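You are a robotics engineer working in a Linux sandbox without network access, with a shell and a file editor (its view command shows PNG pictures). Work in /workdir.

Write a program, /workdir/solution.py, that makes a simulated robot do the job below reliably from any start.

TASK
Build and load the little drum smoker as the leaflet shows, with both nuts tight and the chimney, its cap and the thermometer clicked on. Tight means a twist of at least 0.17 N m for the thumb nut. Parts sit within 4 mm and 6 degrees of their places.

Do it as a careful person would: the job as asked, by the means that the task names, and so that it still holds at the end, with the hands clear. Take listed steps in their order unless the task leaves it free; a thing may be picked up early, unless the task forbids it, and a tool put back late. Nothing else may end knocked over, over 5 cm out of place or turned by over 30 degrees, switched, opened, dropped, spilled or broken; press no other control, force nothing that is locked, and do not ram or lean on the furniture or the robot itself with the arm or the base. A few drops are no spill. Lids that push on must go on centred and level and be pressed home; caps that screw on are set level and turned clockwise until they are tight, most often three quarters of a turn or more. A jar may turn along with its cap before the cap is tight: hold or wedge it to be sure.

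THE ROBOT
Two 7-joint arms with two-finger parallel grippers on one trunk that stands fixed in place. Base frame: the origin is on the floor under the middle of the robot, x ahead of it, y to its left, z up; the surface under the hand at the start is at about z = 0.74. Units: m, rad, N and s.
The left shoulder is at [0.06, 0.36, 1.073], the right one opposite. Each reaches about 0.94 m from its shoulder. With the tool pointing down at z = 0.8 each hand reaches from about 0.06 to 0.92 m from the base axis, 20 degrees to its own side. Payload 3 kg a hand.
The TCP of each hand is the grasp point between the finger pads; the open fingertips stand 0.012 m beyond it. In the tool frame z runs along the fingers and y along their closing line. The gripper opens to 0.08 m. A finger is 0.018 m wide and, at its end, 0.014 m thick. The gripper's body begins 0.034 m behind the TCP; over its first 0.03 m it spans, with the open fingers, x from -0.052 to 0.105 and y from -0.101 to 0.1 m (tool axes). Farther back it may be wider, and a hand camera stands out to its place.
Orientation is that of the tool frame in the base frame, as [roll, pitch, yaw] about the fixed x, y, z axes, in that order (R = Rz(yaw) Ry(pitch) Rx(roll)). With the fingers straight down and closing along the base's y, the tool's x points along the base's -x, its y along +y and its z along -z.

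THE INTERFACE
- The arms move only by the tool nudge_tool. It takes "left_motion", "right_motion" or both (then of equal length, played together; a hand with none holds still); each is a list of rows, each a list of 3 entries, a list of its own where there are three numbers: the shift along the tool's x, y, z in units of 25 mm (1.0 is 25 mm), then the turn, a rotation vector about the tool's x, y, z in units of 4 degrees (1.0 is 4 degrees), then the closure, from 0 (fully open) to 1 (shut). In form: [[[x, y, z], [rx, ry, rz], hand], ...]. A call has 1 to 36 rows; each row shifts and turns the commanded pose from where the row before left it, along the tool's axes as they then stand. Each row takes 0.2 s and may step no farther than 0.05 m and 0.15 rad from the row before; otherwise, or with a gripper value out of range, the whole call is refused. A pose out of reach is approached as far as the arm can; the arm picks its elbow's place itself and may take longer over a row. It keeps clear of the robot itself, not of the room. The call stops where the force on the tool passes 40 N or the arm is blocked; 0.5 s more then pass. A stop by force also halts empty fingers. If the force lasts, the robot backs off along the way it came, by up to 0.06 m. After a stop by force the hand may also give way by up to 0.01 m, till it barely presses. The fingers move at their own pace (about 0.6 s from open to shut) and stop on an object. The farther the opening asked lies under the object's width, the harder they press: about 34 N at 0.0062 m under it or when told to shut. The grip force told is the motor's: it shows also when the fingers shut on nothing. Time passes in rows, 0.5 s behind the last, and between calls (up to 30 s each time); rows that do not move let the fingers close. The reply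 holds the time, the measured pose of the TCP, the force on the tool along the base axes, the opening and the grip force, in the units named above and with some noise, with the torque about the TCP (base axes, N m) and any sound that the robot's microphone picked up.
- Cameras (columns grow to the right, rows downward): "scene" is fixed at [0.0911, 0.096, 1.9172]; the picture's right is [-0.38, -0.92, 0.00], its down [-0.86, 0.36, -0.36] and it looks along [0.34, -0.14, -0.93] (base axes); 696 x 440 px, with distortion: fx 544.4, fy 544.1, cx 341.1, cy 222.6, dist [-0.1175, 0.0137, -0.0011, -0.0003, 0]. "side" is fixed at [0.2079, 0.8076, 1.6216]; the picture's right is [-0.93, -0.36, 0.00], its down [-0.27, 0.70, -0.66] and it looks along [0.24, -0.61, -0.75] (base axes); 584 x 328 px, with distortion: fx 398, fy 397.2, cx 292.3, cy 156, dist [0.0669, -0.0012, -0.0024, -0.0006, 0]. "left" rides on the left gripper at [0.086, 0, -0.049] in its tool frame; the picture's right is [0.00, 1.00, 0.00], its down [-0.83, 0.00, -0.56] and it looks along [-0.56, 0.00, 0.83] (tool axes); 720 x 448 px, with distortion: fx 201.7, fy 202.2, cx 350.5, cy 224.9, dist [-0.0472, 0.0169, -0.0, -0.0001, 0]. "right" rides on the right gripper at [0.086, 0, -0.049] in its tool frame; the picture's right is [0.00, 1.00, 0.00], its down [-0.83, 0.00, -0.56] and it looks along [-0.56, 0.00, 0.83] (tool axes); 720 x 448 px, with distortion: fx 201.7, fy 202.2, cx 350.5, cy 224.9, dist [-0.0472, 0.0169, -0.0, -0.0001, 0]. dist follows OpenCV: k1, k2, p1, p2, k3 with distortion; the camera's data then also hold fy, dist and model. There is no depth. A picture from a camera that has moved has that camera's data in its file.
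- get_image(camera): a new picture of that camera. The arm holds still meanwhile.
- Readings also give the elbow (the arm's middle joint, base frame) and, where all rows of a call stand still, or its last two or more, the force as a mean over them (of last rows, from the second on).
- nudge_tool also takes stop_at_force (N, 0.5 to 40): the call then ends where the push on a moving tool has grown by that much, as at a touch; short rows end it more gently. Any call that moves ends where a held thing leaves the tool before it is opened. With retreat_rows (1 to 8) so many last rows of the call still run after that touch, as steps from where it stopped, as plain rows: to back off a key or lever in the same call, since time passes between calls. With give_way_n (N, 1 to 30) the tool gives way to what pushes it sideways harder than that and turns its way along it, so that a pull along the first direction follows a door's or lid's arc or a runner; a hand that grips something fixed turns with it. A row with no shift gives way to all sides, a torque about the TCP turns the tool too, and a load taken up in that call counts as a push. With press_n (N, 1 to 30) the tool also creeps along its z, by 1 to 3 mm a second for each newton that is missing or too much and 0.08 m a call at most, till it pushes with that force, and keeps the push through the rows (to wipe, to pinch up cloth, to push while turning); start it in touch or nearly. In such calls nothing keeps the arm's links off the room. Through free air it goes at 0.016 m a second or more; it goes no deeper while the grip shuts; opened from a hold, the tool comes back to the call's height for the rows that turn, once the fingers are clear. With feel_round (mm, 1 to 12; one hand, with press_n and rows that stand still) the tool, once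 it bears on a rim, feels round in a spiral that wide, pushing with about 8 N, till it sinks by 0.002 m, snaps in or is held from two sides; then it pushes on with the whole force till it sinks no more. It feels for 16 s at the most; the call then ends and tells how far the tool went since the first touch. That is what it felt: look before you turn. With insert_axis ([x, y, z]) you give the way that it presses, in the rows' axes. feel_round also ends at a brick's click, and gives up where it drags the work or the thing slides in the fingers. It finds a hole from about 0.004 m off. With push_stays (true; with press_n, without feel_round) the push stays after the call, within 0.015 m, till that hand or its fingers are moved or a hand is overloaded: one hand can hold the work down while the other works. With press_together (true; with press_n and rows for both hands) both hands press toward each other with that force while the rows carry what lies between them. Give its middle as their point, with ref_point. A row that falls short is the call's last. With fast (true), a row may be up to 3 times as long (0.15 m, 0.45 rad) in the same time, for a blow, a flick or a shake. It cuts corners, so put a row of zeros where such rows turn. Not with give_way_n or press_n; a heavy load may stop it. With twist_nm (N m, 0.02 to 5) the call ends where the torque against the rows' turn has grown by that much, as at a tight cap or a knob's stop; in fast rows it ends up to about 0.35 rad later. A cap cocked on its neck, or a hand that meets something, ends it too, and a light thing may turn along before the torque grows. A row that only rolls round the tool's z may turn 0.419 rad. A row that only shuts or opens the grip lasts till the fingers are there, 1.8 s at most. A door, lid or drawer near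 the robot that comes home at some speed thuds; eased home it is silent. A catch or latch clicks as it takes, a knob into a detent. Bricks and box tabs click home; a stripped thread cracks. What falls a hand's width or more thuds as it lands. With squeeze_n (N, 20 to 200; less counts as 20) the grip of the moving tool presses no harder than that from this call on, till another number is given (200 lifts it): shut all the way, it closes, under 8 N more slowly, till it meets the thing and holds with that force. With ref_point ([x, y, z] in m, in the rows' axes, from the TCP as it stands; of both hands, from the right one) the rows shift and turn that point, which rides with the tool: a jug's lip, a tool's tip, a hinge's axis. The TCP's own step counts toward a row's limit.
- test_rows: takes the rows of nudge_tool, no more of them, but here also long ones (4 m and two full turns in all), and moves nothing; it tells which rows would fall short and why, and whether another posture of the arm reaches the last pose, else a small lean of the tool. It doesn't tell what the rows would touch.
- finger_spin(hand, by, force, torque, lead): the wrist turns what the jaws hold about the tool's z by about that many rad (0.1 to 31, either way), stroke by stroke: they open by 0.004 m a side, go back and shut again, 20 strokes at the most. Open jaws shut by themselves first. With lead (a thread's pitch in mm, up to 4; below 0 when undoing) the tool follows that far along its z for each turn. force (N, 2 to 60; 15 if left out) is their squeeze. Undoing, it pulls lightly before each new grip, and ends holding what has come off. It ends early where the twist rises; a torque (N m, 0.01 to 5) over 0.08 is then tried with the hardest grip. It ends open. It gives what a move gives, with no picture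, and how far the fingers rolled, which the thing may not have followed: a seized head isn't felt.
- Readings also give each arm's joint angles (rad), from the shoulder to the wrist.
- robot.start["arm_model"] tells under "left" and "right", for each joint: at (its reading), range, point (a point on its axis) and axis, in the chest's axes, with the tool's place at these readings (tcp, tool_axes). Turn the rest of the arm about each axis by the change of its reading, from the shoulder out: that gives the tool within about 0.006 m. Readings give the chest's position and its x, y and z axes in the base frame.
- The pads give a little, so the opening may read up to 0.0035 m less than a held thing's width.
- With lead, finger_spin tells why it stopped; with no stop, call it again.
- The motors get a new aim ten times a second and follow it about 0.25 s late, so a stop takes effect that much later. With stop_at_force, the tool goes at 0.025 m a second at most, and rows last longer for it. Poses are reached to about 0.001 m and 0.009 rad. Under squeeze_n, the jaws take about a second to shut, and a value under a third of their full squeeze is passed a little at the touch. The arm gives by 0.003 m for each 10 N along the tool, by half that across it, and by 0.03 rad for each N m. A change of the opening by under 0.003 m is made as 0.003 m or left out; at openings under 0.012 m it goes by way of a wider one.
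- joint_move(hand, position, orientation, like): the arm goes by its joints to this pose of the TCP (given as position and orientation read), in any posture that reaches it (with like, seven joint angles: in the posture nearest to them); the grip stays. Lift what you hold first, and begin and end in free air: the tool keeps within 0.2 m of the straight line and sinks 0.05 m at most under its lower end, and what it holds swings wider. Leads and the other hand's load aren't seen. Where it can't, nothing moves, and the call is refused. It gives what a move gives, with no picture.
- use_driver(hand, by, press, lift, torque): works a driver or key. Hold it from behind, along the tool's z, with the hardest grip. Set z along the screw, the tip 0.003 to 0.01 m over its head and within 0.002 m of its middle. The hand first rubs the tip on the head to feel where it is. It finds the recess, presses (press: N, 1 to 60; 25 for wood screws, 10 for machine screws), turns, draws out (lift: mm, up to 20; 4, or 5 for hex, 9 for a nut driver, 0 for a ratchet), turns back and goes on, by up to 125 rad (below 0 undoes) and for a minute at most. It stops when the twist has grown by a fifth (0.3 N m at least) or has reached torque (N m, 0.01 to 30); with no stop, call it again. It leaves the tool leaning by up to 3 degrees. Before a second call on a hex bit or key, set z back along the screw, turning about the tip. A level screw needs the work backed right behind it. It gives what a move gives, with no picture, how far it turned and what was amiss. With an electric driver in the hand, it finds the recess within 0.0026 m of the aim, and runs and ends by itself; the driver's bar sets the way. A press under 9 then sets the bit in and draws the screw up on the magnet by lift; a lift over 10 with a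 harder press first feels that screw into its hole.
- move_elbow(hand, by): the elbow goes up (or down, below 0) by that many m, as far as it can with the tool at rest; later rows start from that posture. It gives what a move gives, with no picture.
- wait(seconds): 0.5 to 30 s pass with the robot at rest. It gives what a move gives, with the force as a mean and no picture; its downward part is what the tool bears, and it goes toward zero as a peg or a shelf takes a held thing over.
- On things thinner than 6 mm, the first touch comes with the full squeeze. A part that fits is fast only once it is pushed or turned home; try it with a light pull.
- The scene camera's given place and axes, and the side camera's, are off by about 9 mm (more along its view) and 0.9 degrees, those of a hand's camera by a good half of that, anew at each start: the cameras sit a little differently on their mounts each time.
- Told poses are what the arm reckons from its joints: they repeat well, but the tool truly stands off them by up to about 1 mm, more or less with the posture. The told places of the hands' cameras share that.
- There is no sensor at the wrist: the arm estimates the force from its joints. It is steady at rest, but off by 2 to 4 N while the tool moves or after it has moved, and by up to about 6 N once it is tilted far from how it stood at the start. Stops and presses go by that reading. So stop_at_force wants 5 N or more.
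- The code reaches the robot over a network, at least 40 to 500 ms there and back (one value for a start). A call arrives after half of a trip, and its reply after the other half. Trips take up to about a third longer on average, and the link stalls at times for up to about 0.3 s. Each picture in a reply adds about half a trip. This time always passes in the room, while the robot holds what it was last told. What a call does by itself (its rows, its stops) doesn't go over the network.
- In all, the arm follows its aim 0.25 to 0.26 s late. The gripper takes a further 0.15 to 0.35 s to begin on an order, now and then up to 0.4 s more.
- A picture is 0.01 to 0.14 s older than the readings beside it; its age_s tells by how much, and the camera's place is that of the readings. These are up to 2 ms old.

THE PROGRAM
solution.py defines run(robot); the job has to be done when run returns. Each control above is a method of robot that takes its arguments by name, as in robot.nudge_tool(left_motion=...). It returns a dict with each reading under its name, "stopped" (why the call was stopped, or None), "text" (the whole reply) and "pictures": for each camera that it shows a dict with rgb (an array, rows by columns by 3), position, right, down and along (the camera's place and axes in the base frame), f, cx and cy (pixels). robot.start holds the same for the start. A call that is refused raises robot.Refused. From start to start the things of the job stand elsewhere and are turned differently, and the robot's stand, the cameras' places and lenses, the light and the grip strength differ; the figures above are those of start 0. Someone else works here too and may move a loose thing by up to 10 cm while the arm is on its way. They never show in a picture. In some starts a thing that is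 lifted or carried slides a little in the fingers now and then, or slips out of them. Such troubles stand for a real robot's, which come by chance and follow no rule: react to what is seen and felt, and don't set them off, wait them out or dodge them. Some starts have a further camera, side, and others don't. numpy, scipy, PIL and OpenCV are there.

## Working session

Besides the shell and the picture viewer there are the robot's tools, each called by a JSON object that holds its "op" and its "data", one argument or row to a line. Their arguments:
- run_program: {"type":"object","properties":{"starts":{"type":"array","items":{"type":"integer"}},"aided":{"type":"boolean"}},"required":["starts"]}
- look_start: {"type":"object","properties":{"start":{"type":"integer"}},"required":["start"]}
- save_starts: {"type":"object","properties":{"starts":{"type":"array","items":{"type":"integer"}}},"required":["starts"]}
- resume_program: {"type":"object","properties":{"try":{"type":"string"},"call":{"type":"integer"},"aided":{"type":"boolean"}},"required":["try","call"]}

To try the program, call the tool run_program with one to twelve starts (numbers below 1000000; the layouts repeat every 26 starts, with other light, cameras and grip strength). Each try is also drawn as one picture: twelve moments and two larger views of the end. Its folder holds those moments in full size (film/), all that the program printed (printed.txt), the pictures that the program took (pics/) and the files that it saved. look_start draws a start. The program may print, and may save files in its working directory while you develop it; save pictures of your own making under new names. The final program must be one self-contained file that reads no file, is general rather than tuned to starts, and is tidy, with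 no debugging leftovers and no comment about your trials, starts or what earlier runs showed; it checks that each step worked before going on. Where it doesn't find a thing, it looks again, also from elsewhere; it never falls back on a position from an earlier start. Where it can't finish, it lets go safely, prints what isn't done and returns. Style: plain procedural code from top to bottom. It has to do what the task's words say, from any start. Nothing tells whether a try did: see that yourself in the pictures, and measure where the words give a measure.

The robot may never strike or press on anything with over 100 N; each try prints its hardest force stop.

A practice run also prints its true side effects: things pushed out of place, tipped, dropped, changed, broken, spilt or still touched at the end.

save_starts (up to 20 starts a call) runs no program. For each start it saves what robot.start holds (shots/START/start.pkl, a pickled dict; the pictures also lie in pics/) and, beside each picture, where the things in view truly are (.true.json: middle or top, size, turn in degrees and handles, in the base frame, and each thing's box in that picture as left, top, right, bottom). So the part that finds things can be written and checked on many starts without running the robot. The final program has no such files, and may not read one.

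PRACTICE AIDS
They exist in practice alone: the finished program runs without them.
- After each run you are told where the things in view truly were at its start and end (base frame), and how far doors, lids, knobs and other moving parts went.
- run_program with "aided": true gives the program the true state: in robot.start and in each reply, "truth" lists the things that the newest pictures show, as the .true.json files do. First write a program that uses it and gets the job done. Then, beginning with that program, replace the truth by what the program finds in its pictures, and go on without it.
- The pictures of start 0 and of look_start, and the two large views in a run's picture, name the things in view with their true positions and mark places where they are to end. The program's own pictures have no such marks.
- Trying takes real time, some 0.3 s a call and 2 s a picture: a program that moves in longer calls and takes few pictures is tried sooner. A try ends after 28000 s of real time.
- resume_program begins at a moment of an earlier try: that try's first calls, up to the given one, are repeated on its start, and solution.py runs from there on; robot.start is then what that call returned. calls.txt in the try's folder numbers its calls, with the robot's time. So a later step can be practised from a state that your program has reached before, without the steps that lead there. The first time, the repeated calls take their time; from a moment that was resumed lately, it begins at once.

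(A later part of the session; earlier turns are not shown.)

```bash
cd /workdir; cat src/d_see.py src/e_calib.py src/f_find.py
```

```text
# ---------------------------------------------------------------- pictures

CONTRAST = np.array([(0.5, 2, 0), (0.5, -2, -2), (0.5, 0, 2)])
mount = dict(left=np.eye(4), right=np.eye(4))
fixed = {}


def make_view(hand, picture):
    told = shift(*np.multiply(picture['position'], 1000))
    told[:3, :3] = Rotation.from_matrix(np.c_[picture['right'], picture['down'], picture['along']]).as_matrix()
    view = dict(hand=hand, tool=told @ inv(CAMERA), gap=gap(hand), image=np.float32(picture['rgb']),
                focal=np.array([picture['f'], picture['fy']]), centre=np.array([picture['cx'], picture['cy']]),
                dist=picture['dist'][:4])
    view.update(grain=grain(view['image']), masks={})
    bias[hand] = apart(told_tool(hand), view['tool'])
    return view


def look(hand):
    """A new picture from the hand, taken once the arm has come to rest."""
    time.sleep(0.35)
    return make_view(hand, now['robot'].get_image(camera=hand)['pictures'][hand])


def grain(image):
    """For each pixel the direction of its edge, as the cosine and sine of twice its angle; weak edges count less."""
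    smooth = cv2.GaussianBlur(np.sqrt(image + 6), (0, 0), 0.8)
    gx, gy = (cv2.Sobel(smooth, -1, *order) for order in ((1, 0), (0, 1)))
    xx, yy, xy = (product.sum(2) for product in (gx * gx, gy * gy, gx * gy))
    return np.dstack([xx - yy, 2 * xy]) / (xx + yy + 4 * np.median(xx + yy) + 6)[..., None]


def tint(colours):
    logs = np.log(colours + 12)
    return np.concatenate([logs[..., [0, 2]] - logs[..., [1]], logs.mean(-1, keepdims=True)], -1)


def likeness(colour, tints, slack=(0.16, 0.18, 0.55)):
    return np.exp(-(((tints - fixed['mat tint'] - colour) / slack) ** 2).sum(-1))


def mask(view, colour):
    """How like this colour each pixel is, in light or shade."""
    if colour not in view['masks']:
        tints = tint(cv2.GaussianBlur(view['image'], (0, 0), 0.7))
        view['masks'][colour] = np.float32(likeness(colour, tints, (0.13, 0.16, 1.1)))
    return view['masks'][colour]


def clutter(view):
    """For each pixel, how far the edges around it run all ways, as they do at a small part."""
    if 'clutter' not in view:
        soft = cv2.GaussianBlur(np.dstack([view['grain'], np.linalg.norm(view['grain'], axis=2)]), (0, 0), 7)
        view['clutter'] = np.float32(soft[..., 2] - np.linalg.norm(soft[..., :2], axis=2))
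    return view['clutter']


def camera(view):
    return view['tool'] @ mount[view['hand']] @ CAMERA


def project(view, points):
    x, y, z = np.moveaxis(apply(inv(camera(view)), points), -1, 0)
    x, y = np.clip([x, y] / np.maximum(z, 1e-3), -2.5, 2.5)
    k1, k2, p1, p2 = view['dist']
    r = x * x + y * y
    scale = 1 + k1 * r + k2 * r * r + 2 * (p1 * y + p2 * x)
    return np.stack([x * scale + p2 * r, y * scale + p1 * r], -1) * view['focal'] + view['centre']


def sample(image, pixels):
    pixels = np.float32(pixels)
    flat = pixels.reshape(-1, 2)
    padded = np.resize(flat, (len(flat) // 1000 + 1, 1000, 2))
    values = cv2.remap(image, padded, None, cv2.INTER_LINEAR)
    return values.reshape(padded.size // 2, -1)[:len(flat)].reshape(*pixels.shape[:-1], -1)


def in_picture(view, pixels):
    return ((pixels > 4) & (pixels < np.array(view['image'].shape[1::-1]) - 5)).all(-1)


def in_sight(view, points, things):
    """Which points the camera sees past its own hand and the things."""
    eye = camera(view)[:3, 3]
    seen = in_picture(view, project(view, points))
    rays, lengths = unit(eye - points), np.linalg.norm(eye - points, axis=1)
    for other in [dict(jaws(round(view['gap'])), pose=view['tool'])] + things:
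        near = seen & (np.linalg.norm(np.cross(centre(other) - points, rays), axis=1) < other['radius'])
        if near.any():
            T = inv(other['pose'])
            seen[near] = first_hit(other['solids'], apply(T, points[near]), rays[near] @ T[:3, :3].T)[0] > lengths[near]
    return seen


def seen_edges(part, view, others, spacing=3.0):
    """The part's edges that show in the view, about spacing pixels apart: points, tangents, outline marks."""
    eye = apply(inv(part['pose']), camera(view)[:3, 3])
    step = max(spacing * np.linalg.norm(eye) / view['focal'][0], part['radius'] / 25)
    points, tangents, outline = edges(part['solids'], eye, step)
    seen = in_sight(view, apply(part['pose'], points), others + [part])
    return points[seen], tangents[seen], outline[seen]


def normals(view, points, tangents):
    pixels = project(view, points)
    along = unit(project(view, points + 0.1 * tangents) - pixels)
    return pixels, along[..., ::-1] * (-1, 1)


def edge_support(view, points, tangents, shifts):
    """For each shift of the points, how well the picture's edges run along them, as a sum over the points."""
    across = normals(view, points, tangents)[1]
    wanted = np.c_[across[:, 0] ** 2 - across[:, 1] ** 2, 2 * across.prod(1)]
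    return (sample(view['grain'], project(view, points + shifts[:, None])) * wanted).sum((1, 2))


def colour_support(view, points, tangents, shifts, middle, colour):
    """For each shift of an outline, how much more the colour shows just inside it than just outside, as a sum."""
    pixels, across = normals(view, points, tangents)
    out = 2 * across * np.sign((across * (pixels - project(view, middle))).sum(1, keepdims=True))
    pixels = project(view, points + shifts[:, None])
    return (sample(mask(view, colour), pixels - out) - sample(mask(view, colour), pixels + out)).sum((1, 2))


def edge_offsets(view, points, tangents, reach):
    """Rows for a least-squares fit: pixels per mm of each point, pixels to the nearest edge, and a weight."""
    pixels, across = normals(view, points, tangents)
    offsets = np.arange(-reach - 1.5, reach + 1.6, 0.5)
    line = pixels[:, None] + offsets[:, None] * across[:, None]
    colours = sum(sample(view['image'], line + side * across[:, None, ::-1] * (-1, 1)) for side in (-1.2, 0, 1.2)) / 3
    colours = colours @ CONTRAST
    slope = np.linalg.norm(colours[:, 4:] - colours[:, :-4] + colours[:, 3:-1] - colours[:, 1:-3], axis=2) / 3
    before, here, after, offsets = slope[:, :-2], slope[:, 1:-1], slope[:, 2:], offsets[3:-3]
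    merit = ((here >= after) & (here > before)) * np.sqrt(here) * np.exp(-1.5 * (offsets / reach) ** 2)
    best = np.arange(len(points)), merit.argmax(1)
    found = offsets[best[1]] + ((before - after) / np.minimum(before - 2 * here + after, -1e-6))[best].clip(-2, 2) / 4
    rates = np.stack([((project(view, points + 0.01 * e) - pixels) * across).sum(1) * 100 for e in (X, Y, Z)], 1)
    return rates, found, (merit[best] > 0) * np.clip(here[best] / 15, 0, 1) ** 2


def pose_rates(rates, points, T):
    """Pixels per step of the pose T that carries the points."""
    return np.c_[rates, np.radians(np.cross(points - T[:3, 3], rates))]


def robust_step(rates, offsets, weights, reach, drift, leeway):
    """The step that best explains the offsets, while drift plus step stays within about leeway."""
    step, stiffness = np.zeros(len(drift)), 2 / np.square(leeway)
    for _ in range(5):
        trust = weights / (1 + (3 * (offsets - rates @ step) / reach) ** 2) ** 2
        step = np.linalg.solve(rates.T @ (rates * trust[:, None]) + np.diag(stiffness),
                               rates.T @ (trust * offsets) - stiffness * drift)
    return step


def grid(half, step, heights=(0,)):
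    line = np.arange(-half, half + step / 2, step)
    return np.stack(np.meshgrid(line, line, heights), -1).reshape(-1, 3)


def scan(part, views, others, shifts):
    """The share of the part's edges that the views bear out, for each shift of the part."""
    total, count = np.zeros(len(shifts)), 15
    for view in views:
        points, tangents, outline = seen_edges(part, view, others, 5)
        points, tangents = apply(part['pose'], points), tangents @ part['pose'][:3, :3].T
        count += len(points)
        if len(points):
            total += edge_support(view, points, tangents, shifts)
        if outline.any() and part['kind'] in COLOURS:
            total += 0.7 * colour_support(view, points[outline], tangents[outline], shifts, centre(part),
                                          COLOURS[part['kind']])
    return total / count


def slide(part, views, others, shifts):
    """The part, moved by the shift that the views bear out best."""
    support = scan(part, views, others, shifts)
    return dict(part, pose=shift(*shifts[support.argmax()]) @ part['pose'], support=support.max())


def fit(part, views, others, leeway, reaches=(4, 3, 2, 1.5)):
    """The part, moved so that its edges lie on those in the views; leeway is in mm and degrees."""
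    T = part['pose']
    for reach in reaches:
        found = []
        for view in views:
            points, tangents, _ = seen_edges(dict(part, pose=T), view, others)
            if len(points):
                points = apply(T, points)
                rates, offsets, weights = edge_offsets(view, points, tangents @ T[:3, :3].T, reach)
                found.append((pose_rates(rates, points, T), offsets, weights))
        if found:
            T = nudged(T, robust_step(*map(np.concatenate, zip(*found)), reach, apart(part['pose'], T), leeway))
    part = dict(part, pose=T)
    return dict(part, support=scan(part, views, others, np.zeros((1, 3)))[0])


def best(parts):
    return max(parts, key=lambda part: part['support'])


def track(part, views, others, shifts, leeway, guesses=(), margin=0.08):
    """The part near its expected pose, unless it matches better by the margin after a shift of it or of a guess."""
    kept = fit(part, views, others, np.minimum(leeway, 0.4), (2, 1.5))
    moved = best([slide(start, views, others, shifts) for start in [part, *guesses]])
    moved = fit(moved, views, others, leeway, (3, 2, 1.5))
    return moved if moved['support'] > kept['support'] + margin else kept


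# ---------------------------------------------------------------- where the hand cameras truly sit

def fingertip_edges(width):
    """Points and tangents of the edges that the open fingertips show to their camera, in the tool's axes."""
    lines = np.array([[(10.3, 2, 8.2), (10.3, 11.6, 8.2)], [(10.3, 8.2, -4.6), (10.3, 8.2, 6.2)],
                      [(10.3, 13.1, -4.6), (10.3, 13.1, 6.2)], [(-6.5, 1.5, -6.6), (-6.5, 5.8, -6.6)],
                      [(-4.5, 7.3, -6.6), (8.3, 7.3, -6.6)]]) + Y * width / 2
    starts, ends = np.vstack([lines, lines * (1, -1, 1)]).transpose(1, 0, 2)
    points = np.linspace(starts, ends, 8).reshape(-1, 3)
    return points, np.tile(unit(ends - starts), (8, 1))


def mount_rates(rates, points, view):
    """Pixels per step of the camera's mount."""
    world = -pose_rates(rates, points, view['tool'] @ mount[view['hand']])
    return world @ np.kron(np.eye(2), view['tool'][:3, :3])


def calibrate(hand, views, parts):
    """Sets the camera's mount so that the fingertips and the parts look right in all views; returns the parts."""
    blend = np.mean([view['image'] for view in views], 0)
    fingers = dict(views[0], tool=np.eye(4), image=blend, grain=grain(blend))
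    tips, tip_tangents = fingertip_edges(np.mean([view['gap'] for view in views]))
    if np.allclose(mount[hand], np.eye(4)):
        shifts = grid(14, 1, np.arange(-14, 15))
        mount[hand] = shift(*-shifts[edge_support(fingers, tips, tip_tangents, shifts).argmax()])
        parts = [slide(part, views[:3], [], grid(21, 3, np.arange(-21, 22, 3))) for part in parts]
    first = [part['pose'] for part in parts]
    leeway = np.r_[10, 10, 10, 1, 1, 1, np.tile((20, 20, 20, 1, 1, 5), len(parts))]
    for reach in 4, 3, 3, 2, 2, 1.5:
        rates, offsets, weights = edge_offsets(fingers, tips, tip_tangents, reach)
        found = [(np.c_[mount_rates(rates, tips, fingers), np.zeros((len(tips), 6 * len(parts)))], offsets, 3 * weights)]
        for view in views:
            for k, part in enumerate(parts):
                points, tangents, _ = seen_edges(part, view, parts[:k] + parts[k + 1:])
                if len(points):
                    points = apply(part['pose'], points)
                    rates, offsets, weights = edge_offsets(view, points, tangents @ part['pose'][:3, :3].T, reach)
                    own = np.kron(np.eye(len(parts))[k], pose_rates(rates, points, part['pose']))
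                    found.append((np.c_[mount_rates(rates, points, view), own], offsets, weights))
        drift = np.concatenate([apart(np.eye(4), mount[hand])] + [apart(T, p['pose']) for T, p in zip(first, parts)])
        steps = robust_step(*map(np.concatenate, zip(*found)), reach, drift, leeway).reshape(-1, 6)
        mount[hand] = nudged(mount[hand], steps[0])
        parts = [dict(part, pose=nudged(part['pose'], step)) for part, step in zip(parts, steps[1:])]
    return parts


# ---------------------------------------------------------------- finding things

# Per kind: the heights and the radius of the patch that shows it, the tilts it can rest at, its period in yaw.
LOOKS = dict(drum=((10,), 60, (0, 8), 180), lid=((20,), 60, (0, 7), 360), basket=((5,), 50, (0, 7), 90),
             briquette=((10,), 10, (0, 90), 0), chunk=((10,), 8, (0, 90), 0), chimney=((12, 42), 9, (90, 0), 0),
             nut=((12,), 7, (0, 90, 180), 0), cap=((8,), 10, (0, 180), 0), rod=((12,), 3, (90,), 0),
             thermometer=((31, 15), 10, (0, 57, 90, 180), 0), hanger=((10,), 9, (93,), 0))
SURE = 0.55
world = []


def obstacles(*but):
    return [part for part in world if not any(part is other for other in but)]


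def mat_level():
    return fixed['level']


def ground(points, margin=0):
    """The height of the mat or the table under the points; margin widens the mat."""
    on_mat = (np.abs(apply(inv(fixed['mat']['pose']), points)[..., :2]) < SHAPES['mat'][0]['high'][:2] + margin).all(-1)
    return mat_level() - MAT_THICKNESS * ~on_mat


def behind_leaflet(points, margin):
    x, y, _ = apply(inv(fixed['leaflet']['pose']), points).T
    return (np.abs(x) < 204 + 5 * margin) & (y > -margin)


def best_views(views, place, others, count=5):
    """The nearest views that show this place."""
    probes = place + grid(10, 10)
    ranked = sorted(views, key=lambda view: np.linalg.norm(camera(view)[:3, 3] - place))
    return [view for view in ranked if in_sight(view, probes, others).mean() > 0.4][:count]


def looks_at(views, points, others=()):
    """The tint and the clutter at each point, as medians over the views; 9 where no view shows the point."""
    layers = []
    for view in views:
        rays, pixels = unit(points - camera(view)[:3, 3]), project(view, points)
        useful = in_sight(view, points, list(others)) & (rays[:, 2] < -0.6)
        if others:
            useful &= in_sight(view, points + 90 * rays, [fixed['leaflet']])
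        layer = np.c_[tint(sample(view['image'], pixels)), sample(clutter(view), pixels)]
        layers.append(np.where(useful[:, None], layer, 9))
    layers = np.sort(layers, 0)
    middle = np.maximum((layers < 9).sum(0) - 1, 0)[None]
    both_middles = np.take_along_axis(layers, middle // 2, 0) + np.take_along_axis(layers, -(-middle // 2), 0)
    return both_middles[0, :, :3] / 2, both_middles[0, :, 3] / 2


def patches(kind, views, others, around, half, count):
    """Places near around where something unknown shows: by turns one with this kind's colour and a cluttered one."""
    heights, radius = LOOKS[kind][:2]
    step = 4 if radius < 20 else 10
    places = grid(half, step) + (*around[:2], mat_level())
    x, y, _ = apply(inv(fixed['mat']['pose']), places).T
    free = (np.abs(x) < 660) & (y > -205) & (y < 300)
    taken = np.vstack([apply(other['pose'], other['cloud']) for other in others
                       if other['kind'] not in ('leaflet', 'block', 'rests')])
    free[free] = KDTree(taken[:, :2]).query(places[free, :2], distance_upper_bound=5)[0] > 5
    merits, side = 0, int(len(places) ** 0.5)
    for height in heights:
        merit = np.tile(1.0 * (free & ~behind_leaflet(places + height * Z, 12)), (2, 1))
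        for hiding in [], others:
            hopeful = merit.max(0) > 0.1
            if hopeful.any():
                tints, cluttered = looks_at(views, places[hopeful] + height * Z, hiding)
                plain = likeness((0, 0, 0), tints, (0.12, 0.16, 0.45)) + likeness(WOOD, tints, (0.2, 0.2, 0.9))
                coloured = likeness(COLOURS[kind], tints) + 0.3 * (plain < 0.4)
                merit[:, hopeful] = np.array([coloured, cluttered]) * (cluttered < 9)
        blur = np.array([0, 1, 1]) * radius / step / 1.5
        merits = np.maximum(merits, ndimage.gaussian_filter(merit.reshape(2, side, side), blur).reshape(2, -1))
    found = []
    for merit in [*merits] * count:
        if merit.max() > 0.1:
            found.append(places[merit.argmax()] + heights[0] * Z)
            merit[np.linalg.norm((places - found[-1])[:, :2], axis=1) < radius + 14] = 0
    return found


def resting(kind, place, tilt, yaw):
    """The part as it would rest on the mat with its middle over this place."""
    T = spin(yaw) @ spin(tilt, Y)
    x, y, _ = place - apply(T, MODELS[kind]['middle'])
    return thing(kind, shift(x, y, mat_level() - apply(T, MODELS[kind]['cloud'])[:, 2].min()) @ T)


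def turn_to_match(part, views, others, period):
    """The part, turned about its axis to where its ears, pegs or sockets show."""
    body, details = dict(part, solids=part['solids'][:1]), dict(part, solids=part['solids'][1:])
    yaws = np.arange(0, period, 250 / part['radius'])
    support = [scan(dict(details, pose=part['pose'] @ spin(yaw)), views, others + [body], np.zeros((1, 3))) for yaw in yaws]
    return dict(part, pose=part['pose'] @ spin(yaws[np.argmax(support)]))


def identify(kind, place, views, others):
    """The best match for a part of this kind near the place."""
    radius, tilts, period = LOOKS[kind][1:]
    views = best_views(views, place, others)
    if period:
        shifts = grid(40, 4, (0, -6, -MAT_THICKNESS))
        bodies = [dict(resting(kind, place, tilt, yaw), solids=SHAPES[kind][:1])
                  for tilt in tilts for yaw in range(0, 360, 45 if tilt else 360)]
        body = fit(best([slide(body, views, others, shifts) for body in bodies]), views, others, (5, 5, 5, 4, 4, 0.01))
        part = turn_to_match(thing(kind, body['pose']), views, others, period)
        return fit(part, views, others, (5, 5, 5, 3, 3, 5))
    levels = np.arange(ground(place, -15), ground(place, 15) + 1, 4) - mat_level()
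    shifts = grid(12, 3, np.r_[levels, {'thermometer': [6], 'rod': [9.5]}.get(kind, [])])
    along = {'rod': (-50, -25, 0, 25, 50), 'hanger': (-10, 15, 40)}.get(kind, (0,))
    span = 180 if kind in ('briquette', 'chunk', 'chimney', 'rod') else 360
    if len(levels) > 1 and span == 180 and kind != 'rod':
        tilts += (70, 110)
    matches = []
    for tilt in tilts:
        yaws = np.arange(0, span, 15 if tilt % 180 else span) + heading(fixed['mat']['pose'][:3, 0])
        starts = [resting(kind, place, tilt, yaw) for yaw in yaws]
        part = best([slide(start, views, others, np.vstack([shifts + start['pose'][:3, 2] * d for d in along]))
                     for start in starts])
        matches.append(settle(part, views, others))
        if matches[-1]['support'] > 0.62:
            break
    return best(matches)


def play_at_rest(part, rise):
    """The leeway for fitting a part that rests on a level surface, whose height is known to within rise."""
    period = LOOKS[part['kind']][-1]
    at_edge = ground(centre(part), -20) != ground(centre(part), 20)
    tilt = 5 if at_edge else 1 if period else 0.3
    return 5, 5, 2 if at_edge else rise, tilt, tilt, 10 if period or 20 < lean(part['pose']) < 160 else 0.01


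def settle(part, views, others):
    return fit(part, views, others, play_at_rest(part, 0.05 if part['kind'] == 'rod' else 2), (3, 2, 2, 1.5))


def discounted(part):
    """The match, trusted less where the leaflet's drawings may have made it."""
    points = apply(part['pose'], part['cloud'])
    return dict(part, support=part['support'] - 0.12 * behind_leaflet(points, 25).any() - behind_leaflet(points, -3).any())


def find(kind, views, others, count=1, around=None, half=680):
    """Up to count parts of this kind that show in the views."""
    around = fixed['mat']['pose'][:3, 3] if around is None else around
    found = []
    for place in patches(kind, views, others, around, half, count + 7):
        sure = [part for part in found if part['support'] > SURE]
        if all(distance(part['solids'], apply(inv(part['pose']), [place])) > 16 for part in sure):
            found.append(discounted(identify(kind, place, views, others + sure)))
            if sum(part['support'] > SURE for part in found) == count:
                break
    return sorted(found, key=lambda part: -part['support'])


def hunt(kind, guess, views, half, yaws=(0,)):
    """The fixture of this kind, looked for within half of the guessed pose."""
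    if kind != 'mat':
        views = best_views(views, apply(guess, MODELS[kind]['middle']), [], 4)
    tile = min(half, 40)
    starts = [thing(kind, nudged(guess, np.r_[at, yaw * Z])) for at in grid(half - tile, 2 * tile) for yaw in yaws]
    part = best([slide(part, views, obstacles(), grid(tile, min(4, tile / 3))) for part in starts])
    return fit(part, views, obstacles(), (20, 20, 2, 0.3, 0.3, 5))
```

```bash
cd /workdir; cat dev/dbg.py dev/drop.py dev/res.sh dev/lg.sh dev/sm.sh dev/ed.py dev/fake.py; cat dev/common.py; ls runs | tail -20; nproc; free -g
```

```text
# ---------------------------------------------------------------- dev
import pickle, time, os, sys, traceback, builtins
np.set_printoptions(precision=1, suppress=True, linewidth=200)
DEV = dict(n=0, log=None, done=[], skip=0, stop=99, S=np.eye(4), t0=time.time(), path=None, pics=[])
def log(*a):
    if DEV['log'] is None: DEV['log'] = open('log.txt', 'w')
    builtins.print(*a, file=DEV['log'], flush=True)
def print(*a): builtins.print(*a); log('!!', *a)
class Spy:
    def __init__(s, r): s.r = r; s.start = r.start; s.Refused = r.Refused
    def __getattr__(s, name):
        def f(**k):
            t0 = time.time()
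            try: out = getattr(s.r, name)(**k)
            except s.Refused as e: log('REFUSED', name, e); raise
            DEV['n'] += 1
            if 'truth' in out: DEV['truth'] = out['truth']
            if name == 'test_rows':
                if any('fall short' in x for x in out): log(DEV['n'], 'test', out['text'][:170])
                return out
            if name == 'get_image': log(DEV['n'], 'pic', k['camera']); return out
            known = ('clock', 'chest', 'left_', 'right_', 'pictures', 'text', 'stopped', 'truth', 'left joints allow', 'right joints allow')
            extra = {a: b for a, b in out.items() if not a.startswith(known)}
            opts = {a: b for a, b in k.items() if 'motion' not in a and a not in ('insert_axis', 'position', 'orientation', 'like')}
            now['reading'] = out
            for h in [h for h in HANDS if h + '_motion' in k or k.get('hand') == h]:
                T = tool(h)
                log(DEV['n'], 't%.0f/%.0f' % (out['clock'], time.time() - t0), h[0], name[:5], len(k.get(h + '_motion', [])), opts or '', apply(inv(DEV['S']), T[:3, 3]), 'y%.0f l%.1f' % (wrist_yaw(h, T), 180 - lean(T)),
                    'F', np.array(out[h + '_wrist_force']), 'Mz%.2f' % out[h + '_torque'][2], 'gap %.1f/%.0f' % (gap(h), out[h + '_finger_force']), 'q3 %.1f' % out[h + '_joint angles'][2], out['stopped'] or '', extra or '')
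            return out
        return f
STATE = 'bias opening mount fixed world loads'.split()
def slim(x):
    if isinstance(x, dict) and 'cloud' in x: return {k: v for k, v in x.items() if k not in ('cloud', 'solids', 'middle', 'radius')}
    return x
def save(name):
    st = {k: globals()[k] for k in STATE}
    idx = [next((i for i, p in enumerate(world) if p is d), None) for d in DEV['done']]
    for k, i in enumerate(idx):
        if i is not None: world[i]['step'] = k
    st['world'] = [slim(p) for p in world]; st['fixed'] = {k: slim(v) for k, v in fixed.items()}
    pickle.dump((st, DEV['n'], len(idx), DEV['S'], DEV['start']), open(f'state_{name}.pkl', 'wb')); log('## saved', name, 'at call', DEV['n'], 'real %.0f' % (time.time() - DEV['t0']), 'cpu %.0f' % time.process_time())
def restore(path):
    st, DEV['n'], DEV['skip'], DEV['S'], DEV['start'] = pickle.load(open(path, 'rb'))
    fat = lambda x: {**MODELS[x['kind']], **x} if isinstance(x, dict) else x
    st['world'] = [fat(p) for p in st['world']]; st['fixed'] = {k: fat(v) for k, v in st['fixed'].items()}
    for k, v in st.items():
        globals()[k].clear(); (globals()[k].extend if isinstance(v, list) else globals()[k].update)(v)
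def true_near(part):
    c = centre(part); ts = [t for t in DEV.get('truth', []) if part['kind'] == t['name'].split()[-1].replace('bowl', 'base').replace('chunk', 'chunk')]
    if not ts: return ''
    t = min(ts, key=lambda t: np.linalg.norm(np.array(t['centre']) * 1000 - c))
    return 'T%s tilt %s yaw %s' % (np.array(t['centre']) * 1000 - c, t['tilt'], t['yaw'])
def show(part): return '%s %s l%.1f y%.1f s%.2f %s' % (part['kind'], apply(inv(DEV['S']), part['pose'][:3, 3]), lean(part['pose']), heading(part['pose'][:3, 0]), part.get('support', 0), true_near(part))
class Enough(Exception): pass
def wrap_step(name):
    f = globals()[name]
    def g(*a, **k):
        i = len(DEV['done'])
        if i < DEV['skip']:
            out = next((p for p in world if p.get('step') == i), None); DEV['done'].append(out); return [9, 9] if name == 'tighten' else out
        if i > DEV['stop']: raise Enough
        if i and i not in DEV.get('only', [i]): DEV['done'].append(None); return [9, 9] if name == 'tighten' else None
        log('==', i, name, a[0] if a and isinstance(a[0], str) else '')
        try: out = f(*a, **k)
        except Trouble as e:
            if not DEV.get('go on'): raise
            print('FAILED', e); out = None
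        DEV['done'].append(out)
        if name == 'survey':
            DEV['S'] = out['pose'].copy(); log(out['pose'][:3, 3], {h: apart(np.eye(4), mount[h]) for h in HANDS})
            for p in world: log('  ', show(p))
        save('%02d' % i); return out
    globals()[name] = g
for _n in 'survey', 'install', 'tighten': wrap_step(_n)
_track, _open, _choose, _orient, _look_for, _lower, _run, _look, _hold = track, open_off_nuts, choose, orient_chimney, look_for, lower, run, look, nut_hold
def track(part, views, others, shifts, leeway, guesses=(), margin=0.08):
    out = _track(part, views, others, shifts, leeway, guesses, margin); who = sys._getframe(1).f_code.co_name
    inhand = who == 'measure_load'
    pickle.dump((who, slim(part), [slim(o) for o in others], shifts, leeway, [slim(g) for g in guesses], margin, [(v['n'], v['gap'], v['tool'], v['hand']) for v in views], dict(mount), slim(out)), open('tracks.pkl', 'ab'))
    log('  ', who, apart(part['pose'], out['pose']), show(dict(out, pose=tool(views[0]['hand']) @ inv(views[0]['tool']) @ out['pose']) if inhand else out)); return out
def look(hand):
    v = _look(hand); DEV['pics'].append(DEV['n']); v['n'] = len(DEV['pics']); return v
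def open_off_nuts(h):
    out = _open(h); log('   twist', {k[0]: round(float(v), 2) for k, v in out.items()}); return out
def nut_hold(foot, ch):
    out = _hold(foot, ch); key = (tuple(out[0][:3, 3]), ch, round(foot[1, 3]))
    if key not in DEV: DEV[key] = 1; log('   hold', out[0][:3, 3], ch, 'room %.1f' % out[1])
    return out
def nuts_true(): return [(np.array(t['centre']) * 1000, t['yaw']) for t in DEV.get('truth', []) if 'nut' in t['name']]
_strokes, _follow = strokes, follow
def strokes(*a):
    try: _strokes(*a)
    finally: log('   nuts', *nuts_true())
def follow(host, *a):
    T = host['pose']; _follow(host, *a)
    if np.linalg.norm(apart(T, host['pose'])) > 4: log('   HOST MOVED', apart(T, host['pose']), show(host))
def choose(*a):
    t = time.process_time(); out = _choose(*a); hand, grip, T, leave = out[1]; grip = grip['tool']
    log('   plan', show(out[0]), '' if out[2] else 'STOPOVER', hand, grip[:3, 3], 'pitch %.0f' % (180 - lean(grip)), 'cpu %.1f' % (time.process_time() - t)); return out
def orient_chimney(part):
    _orient(part); log('   oriented', show(part), part['pose'][:3, 2])
def look_for(kind, *a):
    _look_for(kind, *a); log('   look_for', kind, [show(p) for p in loose_parts(kind)])
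def lower(*a):
    out = _lower(*a); log('   lowered %.1f' % out); return out
def run(robot):
    DEV['start'] = {k: v for k, v in robot.start.items() if 'joint' in k}; DEV['truth'] = robot.start.get('truth', [])
    if DEV['path']: restore(DEV['path'])
    spy = Spy(robot); spy.start = dict(robot.start)
    spy.start.update(DEV['start'])
    try: _run(spy)
    except Enough: log('enough')
    log('real %.0f' % (time.time() - DEV['t0']), 'cpu %.0f' % time.process_time())

DEV['go on'] = True
_take = take
def take(hand, part, grip, T):
    _take(hand, part, grip, T)
    if part['kind'] in DEV['drops']:
        DEV['drops'].remove(part['kind']); T = tool(hand)
        move(hand, raised(T, DEV.get('drop height', 65)))
        opening[hand] = grip['width'] + 10
        play(hand, [tool(hand)]); opening[hand] = 0; play(hand, [raised(tool(hand), 30)])
        raise Trouble('practice drop')
#!/bin/bash
# res.sh RUN K [STOP] [extra]: build for resuming from a saved state
f=$(ls -d /workdir/runs/$1*)/state_$(printf %02d $2).pkl
echo "DEV['path']='$f'; DEV['stop']=${3:-99}" > /tmp/res.py; /workdir/dev/build.sh dev/dbg.py /tmp/res.py $4
python -c "import pickle;print('call',pickle.load(open('$f','rb'))[1])"
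#!/bin/bash
# lg.sh [run]: compact log of the last (or given) run
d=${1:-$(ls -d /workdir/runs/*/ | tail -1)}; [ -d "$d" ] || d=$(ls -d /workdir/runs/$1*/ | tail -1)
sed -E 's/stopped in row ([0-9]+) \((left|right) hand\): the force on the tool changed.*got/TOUCH\1/; s/ +/ /g; s/\[ /[/g; s/ \]/]/g; s/.insert_axis.: \[[^]]*\]//; s/truth-est/T/; s/stop_at_force/saf/' $d/log.txt
#!/bin/bash
# sm.sh [run]: summary of a debug run
/workdir/dev/lg.sh $1 | grep -E "^==|plan|lowered|!!|HOST|look_for|confirm|oriented|heard|REFUSED|test |^real|feel_round|measure_load \[[^]]*([2-9]|[1-9][0-9])\.|joint" | sed -E 's/ cpu .*//; s/ tilt [0-9]+ yaw [-0-9.]+//g' | awk '/^==/{printf "\n%s %s:",$2,$4; next}{printf " |%s",substr($0,1,190)}' | sed -E 's/ \| (plan|confirm) [a-z]+/ | \1/g; s/confirm (\[[^]]*\]) [a-z]+ \[[^]]*\] l[0-9.]+ y[-0-9.]+/confirm \1/g'; echo
def sub(f,a,b):
    f='/workdir/'+f; s=open(f).read(); assert s.count(a)==1,(f,a,s.count(a)); open(f,'w').write(s.replace(a,b))
# kinematic smoke test: python fake.py LAYOUT
exec(open("/workdir/dev/u2.py").read())
os.makedirs('/tmp/fake'+sys.argv[1],exist_ok=True); os.chdir('/tmp/fake'+sys.argv[1])
S=int(sys.argv[1])
class Fake:
    class Refused(Exception): pass
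    def __init__(s):
        s.T={h:PARK[h].copy() for h in HANDS}; s.g={h:80. for h in HANDS}; s.t=0; s.n=0; s.pics=0; s.nut=0; s.start=s.reply()
    def reply(s,**k):
        o=dict(clock=s.t,stopped=None,text='',**k)
        for h in HANDS:
            o[h+'_position']=s.T[h][:3,3]/1000; o[h+'_orientation']=Rotation.from_matrix(s.T[h][:3,:3]).as_euler('xyz'); o[h+'_finger_gap']=s.g[h]/1000
            o[h+'_wrist_force']=[0,0,0]; o[h+'_torque']=[0,0,0.15*(s.g[h]<30)]; o[h+'_finger_force']=0; o[h+'_joint angles']=[0]*7
        return o
    def nudge_tool(s,**k):
        f=3 if k.get('fast') else 1; s.n+=1; L=[len(k[h+'_motion']) for h in HANDS if h+'_motion' in k]
        assert len(set(L))==1 and 1<=L[0]<=36,L
        dt=0
        for h in HANDS:
            t=0
            for d,r,c in k.get(h+'_motion',[]):
                d=np.array(d)*25; r=np.array(r)*4
                assert np.linalg.norm(d)<=50*f and np.linalg.norm(r)<=8.59*f and 0<=c<=1,(d,r,c)
                s.T[h]=s.T[h]@pose(d,r); g=80*(1-c); t+=max(.2,np.linalg.norm(d)/25 if 'stop_at_force' in k else 0)
                if g==0: g=s.width
                if abs(g-s.g[h])>2 and np.linalg.norm(d)<.01: t+=.6
                s.g[h]=g
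                fr=sys._getframe(); names=[]
                while fr: names.append(fr.f_code.co_name); fr=fr.f_back
                if stretch(h,s.T[h])>716 or stretch(h,s.T[h])<215: print('SHORT',s.n,h,round(stretch(h,s.T[h])),names[2:7])
                tw=wrist_yaw(h,s.T[h])-heading(s.T[h][:3,3]-SHOULDER[h])-MID_YAW[h]
                if abs(tw)>155: print('TWIST',s.n,h,round(tw),names[2:7])
                if 'travel' in names:
                    cl=clearance(s.T[h],s.g[h],[p for p in world])
                    if cl<1.5: print('CLOSE',cl,names[2:7])
            dt=max(dt,t)
        s.t+=dt+.5+.3
        return s.reply(heard='a snap') if 'press_n' in k else s.reply()
    def test_rows(s,**k): s.n+=1; s.t+=.3; return {'text':''}
    def get_image(s,camera): s.pics+=1; s.t+=.4; return s.reply()
fake=Fake(); fake.width=24.5
def survey():
    load_world(S); return world[0]
def look(hand):
    now['robot'].get_image(camera=hand); return dict(hand=hand,tool=tool(hand),gap=gap(hand))
def track(part,*a,**k): return dict(part,support=.7)
def settle(part,*a,**k): return dict(part,support=.7)
slide=settle
def seen_edges(*a): return np.zeros((99,3)),
_take=take
def take(hand,part,grip,T):
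    fake.width=grip['width']; _take(hand,part,grip,T); fake.width=fake.width
_tighten=tighten
def tighten(*a): fake.width=24.5; _tighten(*a)
exec(open('/workdir/dev/dbg.py').read())
run(fake); print(fake.t,fake.n,fake.pics)
import sys,glob,pickle,json,time,os
for f in sorted(glob.glob('/workdir/src/*.py')): exec(compile('\n'*0+open(f).read(),f,'exec'))
from PIL import Image, ImageDraw
np.set_printoptions(precision=2,suppress=True,linewidth=170)
def start_views(s):
    st=pickle.load(open(f'/workdir/shots/{s}/start.pkl','rb')); now['reading']=st
    return [make_view(h,st['pictures'][h]) for h in HANDS]
def truth(s):
    out={}
    for f in glob.glob(f'/workdir/shots/{s%26}/pics/*.true.json'):
        for t in json.load(open(f))['things']: out[t['name'],tuple(t['centre'])]=t
    return list(out.values())
def true_base(s):
    h=[t['centre'] for t in truth(s) if 'hanger' in t['name']]; return np.mean(h,0)[:2]*1000+[20,-205] if len(h)==4 else np.full(2,np.nan)
def overlay(items,out,size=380,cols=4,full=False):
    tiles=[]
    for v,parts,*label in items:
        U=[]; mount[v['hand']]=v.get('mount',mount[v['hand']])
        for p in parts:
            P,_,O=seen_edges(p,v,[q for q in parts if q is not p]); U.append(project(v,apply(p['pose'],P)))
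        u=np.vstack(U)
        if len(u)<3 and not full: continue
        if full: c=np.array([360,224]); k=size/720; wh=(size,int(448*k)); r=np.array([360,224])
        else: c=(u.min(0)+u.max(0))/2; r=max((u.max(0)-u.min(0)).max()/2+8,20); k=size/(2*r); wh=(size,size); r=np.array([r,r])
        im=cv2.warpAffine(np.uint8(v['image']),np.array([[-k,0,k*(c[0]+r[0])],[0,-k,k*(c[1]+r[1])]]),wh,flags=cv2.INTER_CUBIC)
        im=(255*(im/255.)**0.75).astype(np.uint8)
        for i,uu in enumerate(U):
            for p in uu: cv2.circle(im,tuple(np.round(k*(c+r-p)*8).astype(int).tolist()),7,[(0,255,255),(255,0,255),(60,120,255)][i%3],-1,cv2.LINE_AA,3)
        if label: cv2.putText(im,str(label[0]),(3,14),0,0.45,(255,255,0),1,cv2.LINE_AA)
        tiles.append(im)
    while len(tiles)%cols: tiles.append(np.zeros_like(tiles[0]))
    Image.fromarray(np.vstack([np.hstack(tiles[i:i+cols]) for i in range(0,len(tiles),cols)])).save(out)
def load_view(f,g=80.):
    c=json.load(open(f[:-4]+'.json')); c['rgb']=np.array(Image.open(f).convert('RGB')); h='left' if 'left' in os.path.basename(f) else 'right'
    now['reading']={h+'_finger_gap':g/1000,h+'_position':[0,0,0],h+'_orientation':[0,0,0]}; v=make_view(h,c); v['file']=f; return v
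def run_views(run):
    return [load_view(f) for f in sorted(glob.glob(f'/workdir/runs/{run}/pics/*.png')) if not os.path.basename(f).startswith('000') and ('left' in f or 'right' in f)]
SURV=[0,2,3,5,7,9,11,12,13,17,21,24]
def log(*a): print(*a)
def restore(path):
    st, n = pickle.load(open(path, 'rb'))
    for k, v in st.items():
        globals()[k].clear(); (globals()[k].extend if isinstance(v, list) else globals()[k].update)(v)
def load_tracks(run):
    d=glob.glob(f'/workdir/runs/{run}*')[0]; out=[]; f=open(d+'/tracks.pkl','rb')
    pics=sorted(p for p in glob.glob(d+'/pics/*.png') if not os.path.basename(p).startswith('000') and ('left' in p or 'right' in p))
    fat=lambda x:{**MODELS[x['kind']],**x} if isinstance(x,dict) else x
    st=pickle.load(open(sorted(glob.glob(d+'/state_*.pkl'))[0],'rb'))[0] if glob.glob(d+'/state_*.pkl') else None
    if st: fixed.update({k:fat(v) for k,v in st['fixed'].items()})
    while True:
        try: who,part,others,shifts,leeway,guesses,margin,vs,m,res=pickle.load(f)
        except EOFError: return out
        if 'where' not in dir():
            where=[(np.array(c['position'])*1000,np.array(c['right']),p) for p in pics for c in [json.load(open(p[:-4]+'.json'))]]
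            skip=next((i-vs[0][0]+1 for i,w in enumerate(where) if np.linalg.norm(w[0]-(vs[0][2]@CAMERA)[:3,3])<0.01),None)
            if skip is None: del where; pics0=None
            else: pics=pics[skip:]
        out.append(dict(who=who,part=fat(part),others=[fat(o) for o in others],shifts=shifts,leeway=leeway,guesses=[fat(g) for g in guesses],margin=margin,mount=m,res=fat(res),vs=[(pics[n-1],g,T,h) for n,g,T,h in vs]))
def views_for(t):
    mount.update(t['mount']); return [dict(load_view(f,g),tool=T) for f,g,T,h in t['vs']]
def load_state(run,k):
    st=pickle.load(open(glob.glob(f'/workdir/runs/{run}*')[0]+'/state_%02d.pkl'%k,'rb'))[0]; fat=lambda x:{**MODELS[x['kind']],**x} if isinstance(x,dict) else x
    world[:]=[fat(p) for p in st['world']]; fixed.update({k:fat(v) for k,v in st['fixed'].items()}); mount.update(st['mount'])
016_start0
017_start0
018_start0
019_start0
020_start0
021_start0
022_start0
023_start0
024_start0
025_start0
026_start0
027_start0
028_start0
029_start29
030_start37
031_start37
032_start38
033_start50
034_start50
035_start31
2
               total        used        free      shared  buff/cache   available
Mem:               3           0           3           0           0           3
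Swap:              0           0           0
```

```bash
cd /workdir; dev/lg.sh 027 | awk '/== 10/,/== 11/' | cut -c1-210 | grep -v " pic " | head -130
```

```text
== 10 tighten 
148 t363/4 l nudge 13 {'fast': True} [-121.8 3.4 145.2] y-90 l14.5 F [1.1 0. 0.9] Mz0.01 gap 36.7/0 q3 0.3 
 follow [-1.8 1.5 0. 0. -0. 0.1] drum [-0.3 -0.4 71.6] l0.2 y-90.4 s0.69 T[0.9 -1.7 -1.2] tilt 0 yaw -90.0
150 t367/3 l nudge 12 {'saf': 7} [-121.9 0.7 99.9] y-90 l14.4 F [0.3 0.4 1.] Mz0.05 gap 36.7/0 q3 0.3 
151 t370/3 r nudge 6 {'fast': True} [121.1 -1.1 145.5] y90 l14.3 F [-0.7 -0.4 0.2] Mz0.02 gap 36.7/0 q3 -0.2 
 follow [1. -2.3 -0. -0. -0. -0.1] drum [2. 0.6 71.6] l0.2 y-90.4 s0.68 T[-0.1 0.6 -1.1] tilt 0 yaw -90.0
153 t374/5 r nudge 12 {'saf': 7} [124.3 0.1 101.2] y90 l14.6 F [-0.8 0.2 0.5] Mz0.23 gap 36.7/0 q3 -0.1 
 hold [-5. 0. 25.5] 36 room 2.3
 hold [-2. 0. 20.5] 36 room 3.0
154 t386/48 l nudge 36 {'fast': True} [-120.3 2.5 100.] y-127 l15.2 F [-1.2 -3.2 0.4] Mz-0.05 gap 23.8/34 q3 0.4 
154 t386/48 r nudge 36 {'fast': True} [119.2 -2.5 94.7] y54 l19.0 F [-1.6 0.9 1.2] Mz0.04 gap 24.1/33 q3 -0.2 
 nuts (array([616., -61., 842.]), -152.0) (array([616., 171., 842.]), -79.0)
155 t398/50 l nudge 36 {'fast': True} [-119.8 3.1 100.6] y-126 l15.1 F [-4.2 -1.9 1.7] Mz0.08 gap 23.8/34 q3 0.4 
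155 t398/50 r nudge 36 {'fast': True} [118.9 -1.7 95.4] y53 l18.8 F [-0.9 0.4 0.5] Mz0.08 gap 24.0/34 q3 -0.2 
 nuts (array([617., -61., 842.]), -81.0) (array([617., 171., 842.]), -10.0)
156 t408/50 l nudge 36 {'fast': True} [-121.5 4.3 101.6] y-126 l15.1 F [2.3 -1. 2.8] Mz-0.02 gap 23.8/34 q3 0.4 
156 t408/50 r nudge 36 {'fast': True} [119.6 -1.2 94.8] y54 l18.7 F [-3.2 0.3 0.2] Mz0.03 gap 24.1/34 q3 -0.2 
 nuts (array([618., -61., 841.]), -12.0) (array([617., 171., 841.]), 60.0)
157 t420/52 l nudge 36 {'fast': True} [-119.9 2.4 99.9] y-126 l15.1 F [1.4 0.1 1.5] Mz0.02 gap 23.8/34 q3 0.3 
157 t420/52 r nudge 36 {'fast': True} [119.2 -0.9 95.7] y53 l19.1 F [-2.7 -1.8 -0.1] Mz-0.02 gap 24.1/34 q3 -0.2 
 nuts (array([617., -62., 840.]), 56.0) (array([616., 170., 840.]), 127.0)
158 t431/45 l nudge 36 {'fast': True} [-121. 3.2 100.2] y-126 l15.1 F [1.7 2.2 0.9] Mz0.15 gap 23.8/34 q3 0.4 
158 t431/45 r nudge 36 {'fast': True} [119.4 -1.5 94.5] y54 l18.7 F [-1.7 -1.1 -0.3] Mz0.09 gap 24.1/34 q3 -0.2 
 nuts (array([617., -61., 839.]), 121.0) (array([616., 171., 839.]), -165.0)
159 t442/56 l nudge 36 {'fast': True} [-120.4 2.6 100.2] y-126 l15.1 F [1.1 0.5 0.2] Mz0.04 gap 23.8/34 q3 0.4 
159 t442/56 r nudge 36 {'fast': True} [118.3 -2. 95.6] y54 l18.8 F [-3.8 -2.4 0.1] Mz0.08 gap 24.0/34 q3 -0.2 
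 nuts (array([616., -61., 838.]), -171.0) (array([616., 171., 838.]), -97.0)
160 t454/61 l nudge 36 {'fast': True} [-120.5 3. 100.2] y-126 l15.3 F [-0.1 0.4 1.3] Mz0.05 gap 23.8/34 q3 0.4 
160 t454/61 r nudge 36 {'fast': True} [119. -1.2 94.9] y53 l18.7 F [-2.9 -1. 0.2] Mz0.01 gap 23.8/34 q3 -0.2 
 nuts (array([617., -61., 838.]), -105.0) (array([617., 171., 838.]), -28.0)
 hold [-4. 0. 25.5] 16 room 3.3
 hold [-2. 0. 20.5] 16 room 4.4
161 t466/67 l nudge 36 {'fast': True} [-119.6 1.4 101.] y-106 l16.2 F [1.8 -2.5 0.8] Mz0.06 gap 23.8/34 q3 0.4 
161 t466/67 r nudge 36 {'fast': True} [120. -1.5 96.2] y74 l19.2 F [-2. 0.8 -0.7] Mz0.22 gap 23.7/34 q3 -0.1 
 nuts (array([616., -61., 837.]), 127.0) (array([617., 171., 837.]), -156.0)
162 t472/22 l nudge 18 {'fast': True} [-121. 2.1 100.7] y-106 l16.0 F [4.9 0.9 -0.9] Mz0.04 gap 23.8/34 q3 0.4 
162 t472/22 r nudge 18 {'fast': True} [121.2 -1.6 96.2] y73 l19.0 F [-1.4 -3. 3.1] Mz0.20 gap 24.0/33 q3 -0.1 
 nuts (array([617., -61., 837.]), 115.0) (array([618., 171., 837.]), -167.0)
 hold [-2. 0. 20.5] 8 room 2.5
 hold [-2. 0. 20.5] 8 room 6.1
163 t480/40 l nudge 26 {'fast': True} [-118.1 0.6 95.] y-98 l19.3 F [6.2 3.6 0.1] Mz0.15 gap 24.1/34 q3 0.4 
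163 t480/40 r nudge 26 {'fast': True} [118.5 0.1 94.6] y82 l18.5 F [-3.8 -0.6 0.3] Mz0.36 gap 24.1/34 q3 -0.1 
 nuts (array([617., -61., 837.]), 115.0) (array([617., 171., 837.]), -168.0)
164 t482/7 l nudge 1 [-117.8 -0.6 94.9] y-98 l19.3 F [1. 3.3 0.4] Mz0.02 gap 33.1/0 q3 0.4 
164 t482/7 r nudge 1 [119.1 1.2 94.8] y81 l18.5 F [-0.3 -0.2 -0.6] Mz0.02 gap 33.1/0 q3 -0.1 
 twist {'l': 0.12, 'r': 0.34}
165 t490/31 l nudge 26 {'fast': True} [-119. 1. 95.1] y-98 l18.8 F [6.4 1.9 -0.7] Mz0.19 gap 24.1/34 q3 0.4 
165 t490/31 r nudge 26 {'fast': True} [120.1 -1.1 95.8] y82 l19.1 F [-6.1 -2.2 2.5] Mz0.31 gap 24.1/34 q3 -0.1 
 nuts (array([616., -61., 837.]), 113.0) (array([618., 171., 837.]), -170.0)
166 t492/10 l nudge 1 [-118. 0.2 95.1] y-98 l18.7 F [2.1 1.2 -0.6] Mz-0.08 gap 33.1/0 q3 0.4 
166 t492/10 r nudge 1 [120.1 -0.9 95.8] y82 l19.1 F [-1. 0.1 -1.] Mz0.03 gap 33.1/0 q3 -0.1 
 twist {'l': 0.26, 'r': 0.27}
167 t499/29 l nudge 26 {'fast': True} [-119.2 0.9 95.9] y-98 l19.1 F [4.8 1. -0.1] Mz0.12 gap 24.1/34 q3 0.4 
167 t499/29 r nudge 26 {'fast': True} [119.7 -0.8 95.6] y82 l19.1 F [-4.4 -3.6 0.8] Mz0.29 gap 24.1/34 q3 -0.1 
 nuts (array([617., -61., 837.]), 112.0) (array([618., 171., 837.]), -171.0)
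168 t502/11 l nudge 1 [-118.4 0.4 94.8] y-98 l19.1 F [2.6 1. -0.6] Mz-0.03 gap 33.1/0 q3 0.4 
168 t502/11 r nudge 1 [119.7 -0.8 95.6] y81 l19.1 F [-1.1 -0.7 -1.4] Mz0.02 gap 33.1/0 q3 -0.1 
 twist {'l': 0.14, 'r': 0.27}
169 t510/25 l nudge 26 {'fast': True} [-118.9 0.8 96.5] y-98 l19.0 F [6.4 2.2 0.8] Mz0.12 gap 24.0/34 q3 0.4 
169 t510/25 r nudge 26 {'fast': True} [120.2 -0.2 95.8] y82 l18.9 F [-6.3 -1.8 1.9] Mz0.30 gap 24.0/34 q3 -0.1 
 nuts (array([617., -61., 837.]), 111.0) (array([618., 171., 837.]), -172.0)
170 t512/12 l nudge 1 [-118.9 0.6 96.5] y-98 l19.0 F [1.3 1.4 0.7] Mz-0.11 gap 33.0/0 q3 0.4 
170 t512/12 r nudge 1 [120.2 -0.1 95.8] y82 l18.9 F [-1.5 0.5 -0.7] Mz0.02 gap 33.0/0 q3 -0.1 
 twist {'l': 0.22, 'r': 0.27}
171 t520/25 l nudge 26 {'fast': True} [-118.6 0.5 96.1] y-99 l19.1 F [6.4 1.9 2.3] Mz0.18 gap 24.1/34 q3 0.4 
171 t520/25 r nudge 26 {'fast': True} [120.2 -0.3 95.6] y82 l18.9 F [-5.1 -3.6 1.4] Mz0.25 gap 24.0/34 q3 -0.1 
 nuts (array([617., -61., 837.]), 110.0) (array([617., 171., 837.]), -173.0)
172 t522/8 l nudge 1 [-118.6 0.3 96.] y-99 l19.1 F [0.9 0.8 1.9] Mz-0.03 gap 33.1/0 q3 0.4 
172 t522/8 r nudge 1 [120. -0.2 95.7] y82 l18.9 F [-1. 0.2 -0.7] Mz0.05 gap 33.0/0 q3 -0.1 
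 twist {'l': 0.2, 'r': 0.19}
173 t530/34 l nudge 26 {'fast': True} [-118.2 0.3 94.5] y-98 l19.1 F [3.8 0.3 0.5] Mz0.16 gap 24.1/34 q3 0.4 
173 t530/34 r nudge 26 {'fast': True} [119.8 -0.2 94.1] y82 l18.9 F [-3.3 0.6 0.3] Mz0.41 gap 24.1/34 q3 -0.1 
 nuts (array([617., -61., 837.]), 110.0) (array([617., 171., 837.]), -174.0)
174 t532/7 l nudge 1 [-118.2 -0.1 94.3] y-99 l19.2 F [0.2 1.8 0.6] Mz-0.10 gap 33.1/0 q3 0.4 
174 t532/7 r nudge 1 [120.1 0.7 94.2] y81 l18.9 F [0.2 0.8 0.1] Mz0.06 gap 33.1/0 q3 -0.1 
 twist {'l': 0.25, 'r': 0.34}
175 t539/33 l nudge 26 {'fast': True} [-118. 0.7 95.1] y-98 l18.9 F [2.5 0.7 1.4] Mz0.25 gap 24.1/34 q3 0.4 
175 t539/33 r nudge 26 {'fast': True} [119.7 -1. 96.] y82 l19.1 F [-4.3 1.1 -1.2] Mz0.28 gap 23.8/34 q3 -0.1 
 nuts (array([616., -61., 837.]), 109.0) (array([617., 171., 837.]), -175.0)
176 t541/9 l nudge 1 [-117.9 0.3 95.] y-98 l18.9 F [0.4 0.3 0.8] Mz0.02 gap 33.1/0 q3 0.4 
176 t541/9 r nudge 1 [120.1 -0.1 96.1] y81 l19.0 F [-1.8 1.4 -1.1] Mz-0.01 gap 32.9/0 q3 -0.1 
 twist {'l': 0.23, 'r': 0.29}
177 t548/32 l nudge 26 {'fast': True} [-118.4 0.6 95.9] y-98 l19.1 F [4.1 2.6 1.4] Mz0.29 gap 24.0/34 q3 0.4 
177 t548/32 r nudge 26 {'fast': True} [119.3 -1.2 95.6] y82 l19.0 F [-4.8 -3.9 1.1] Mz0.39 gap 23.8/33 q3 -0.0 
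 nuts (array([616., -61., 837.]), 108.0) (array([617., 171., 837.]), -176.0)
178 t551/12 l nudge 1 [-118.4 0.5 96.] y-98 l19.1 F [0.3 1.2 0.3] Mz0.01 gap 33.0/0 q3 0.4 
178 t551/12 r nudge 1 [119.3 -1.2 95.6] y82 l19.0 F [-0.5 -0.6 -1.5] Mz0.10 gap 32.9/0 q3 -0.0 
 twist {'l': 0.27, 'r': 0.29}
179 t553/3 l nudge 4 [-118.6 -0.6 140.1] y-99 l19.1 F [1.2 0. -0.9] Mz0.03 gap 37.0/0 q3 0.5 
180 t555/3 r nudge 4 [119.3 -0.6 140.] y82 l19.0 F [-1. 0.1 -0.9] Mz0.03 gap 36.9/0 q3 -0.1 
## saved 10 at call 180 real 1310 cpu 13
== 11 install rod
```

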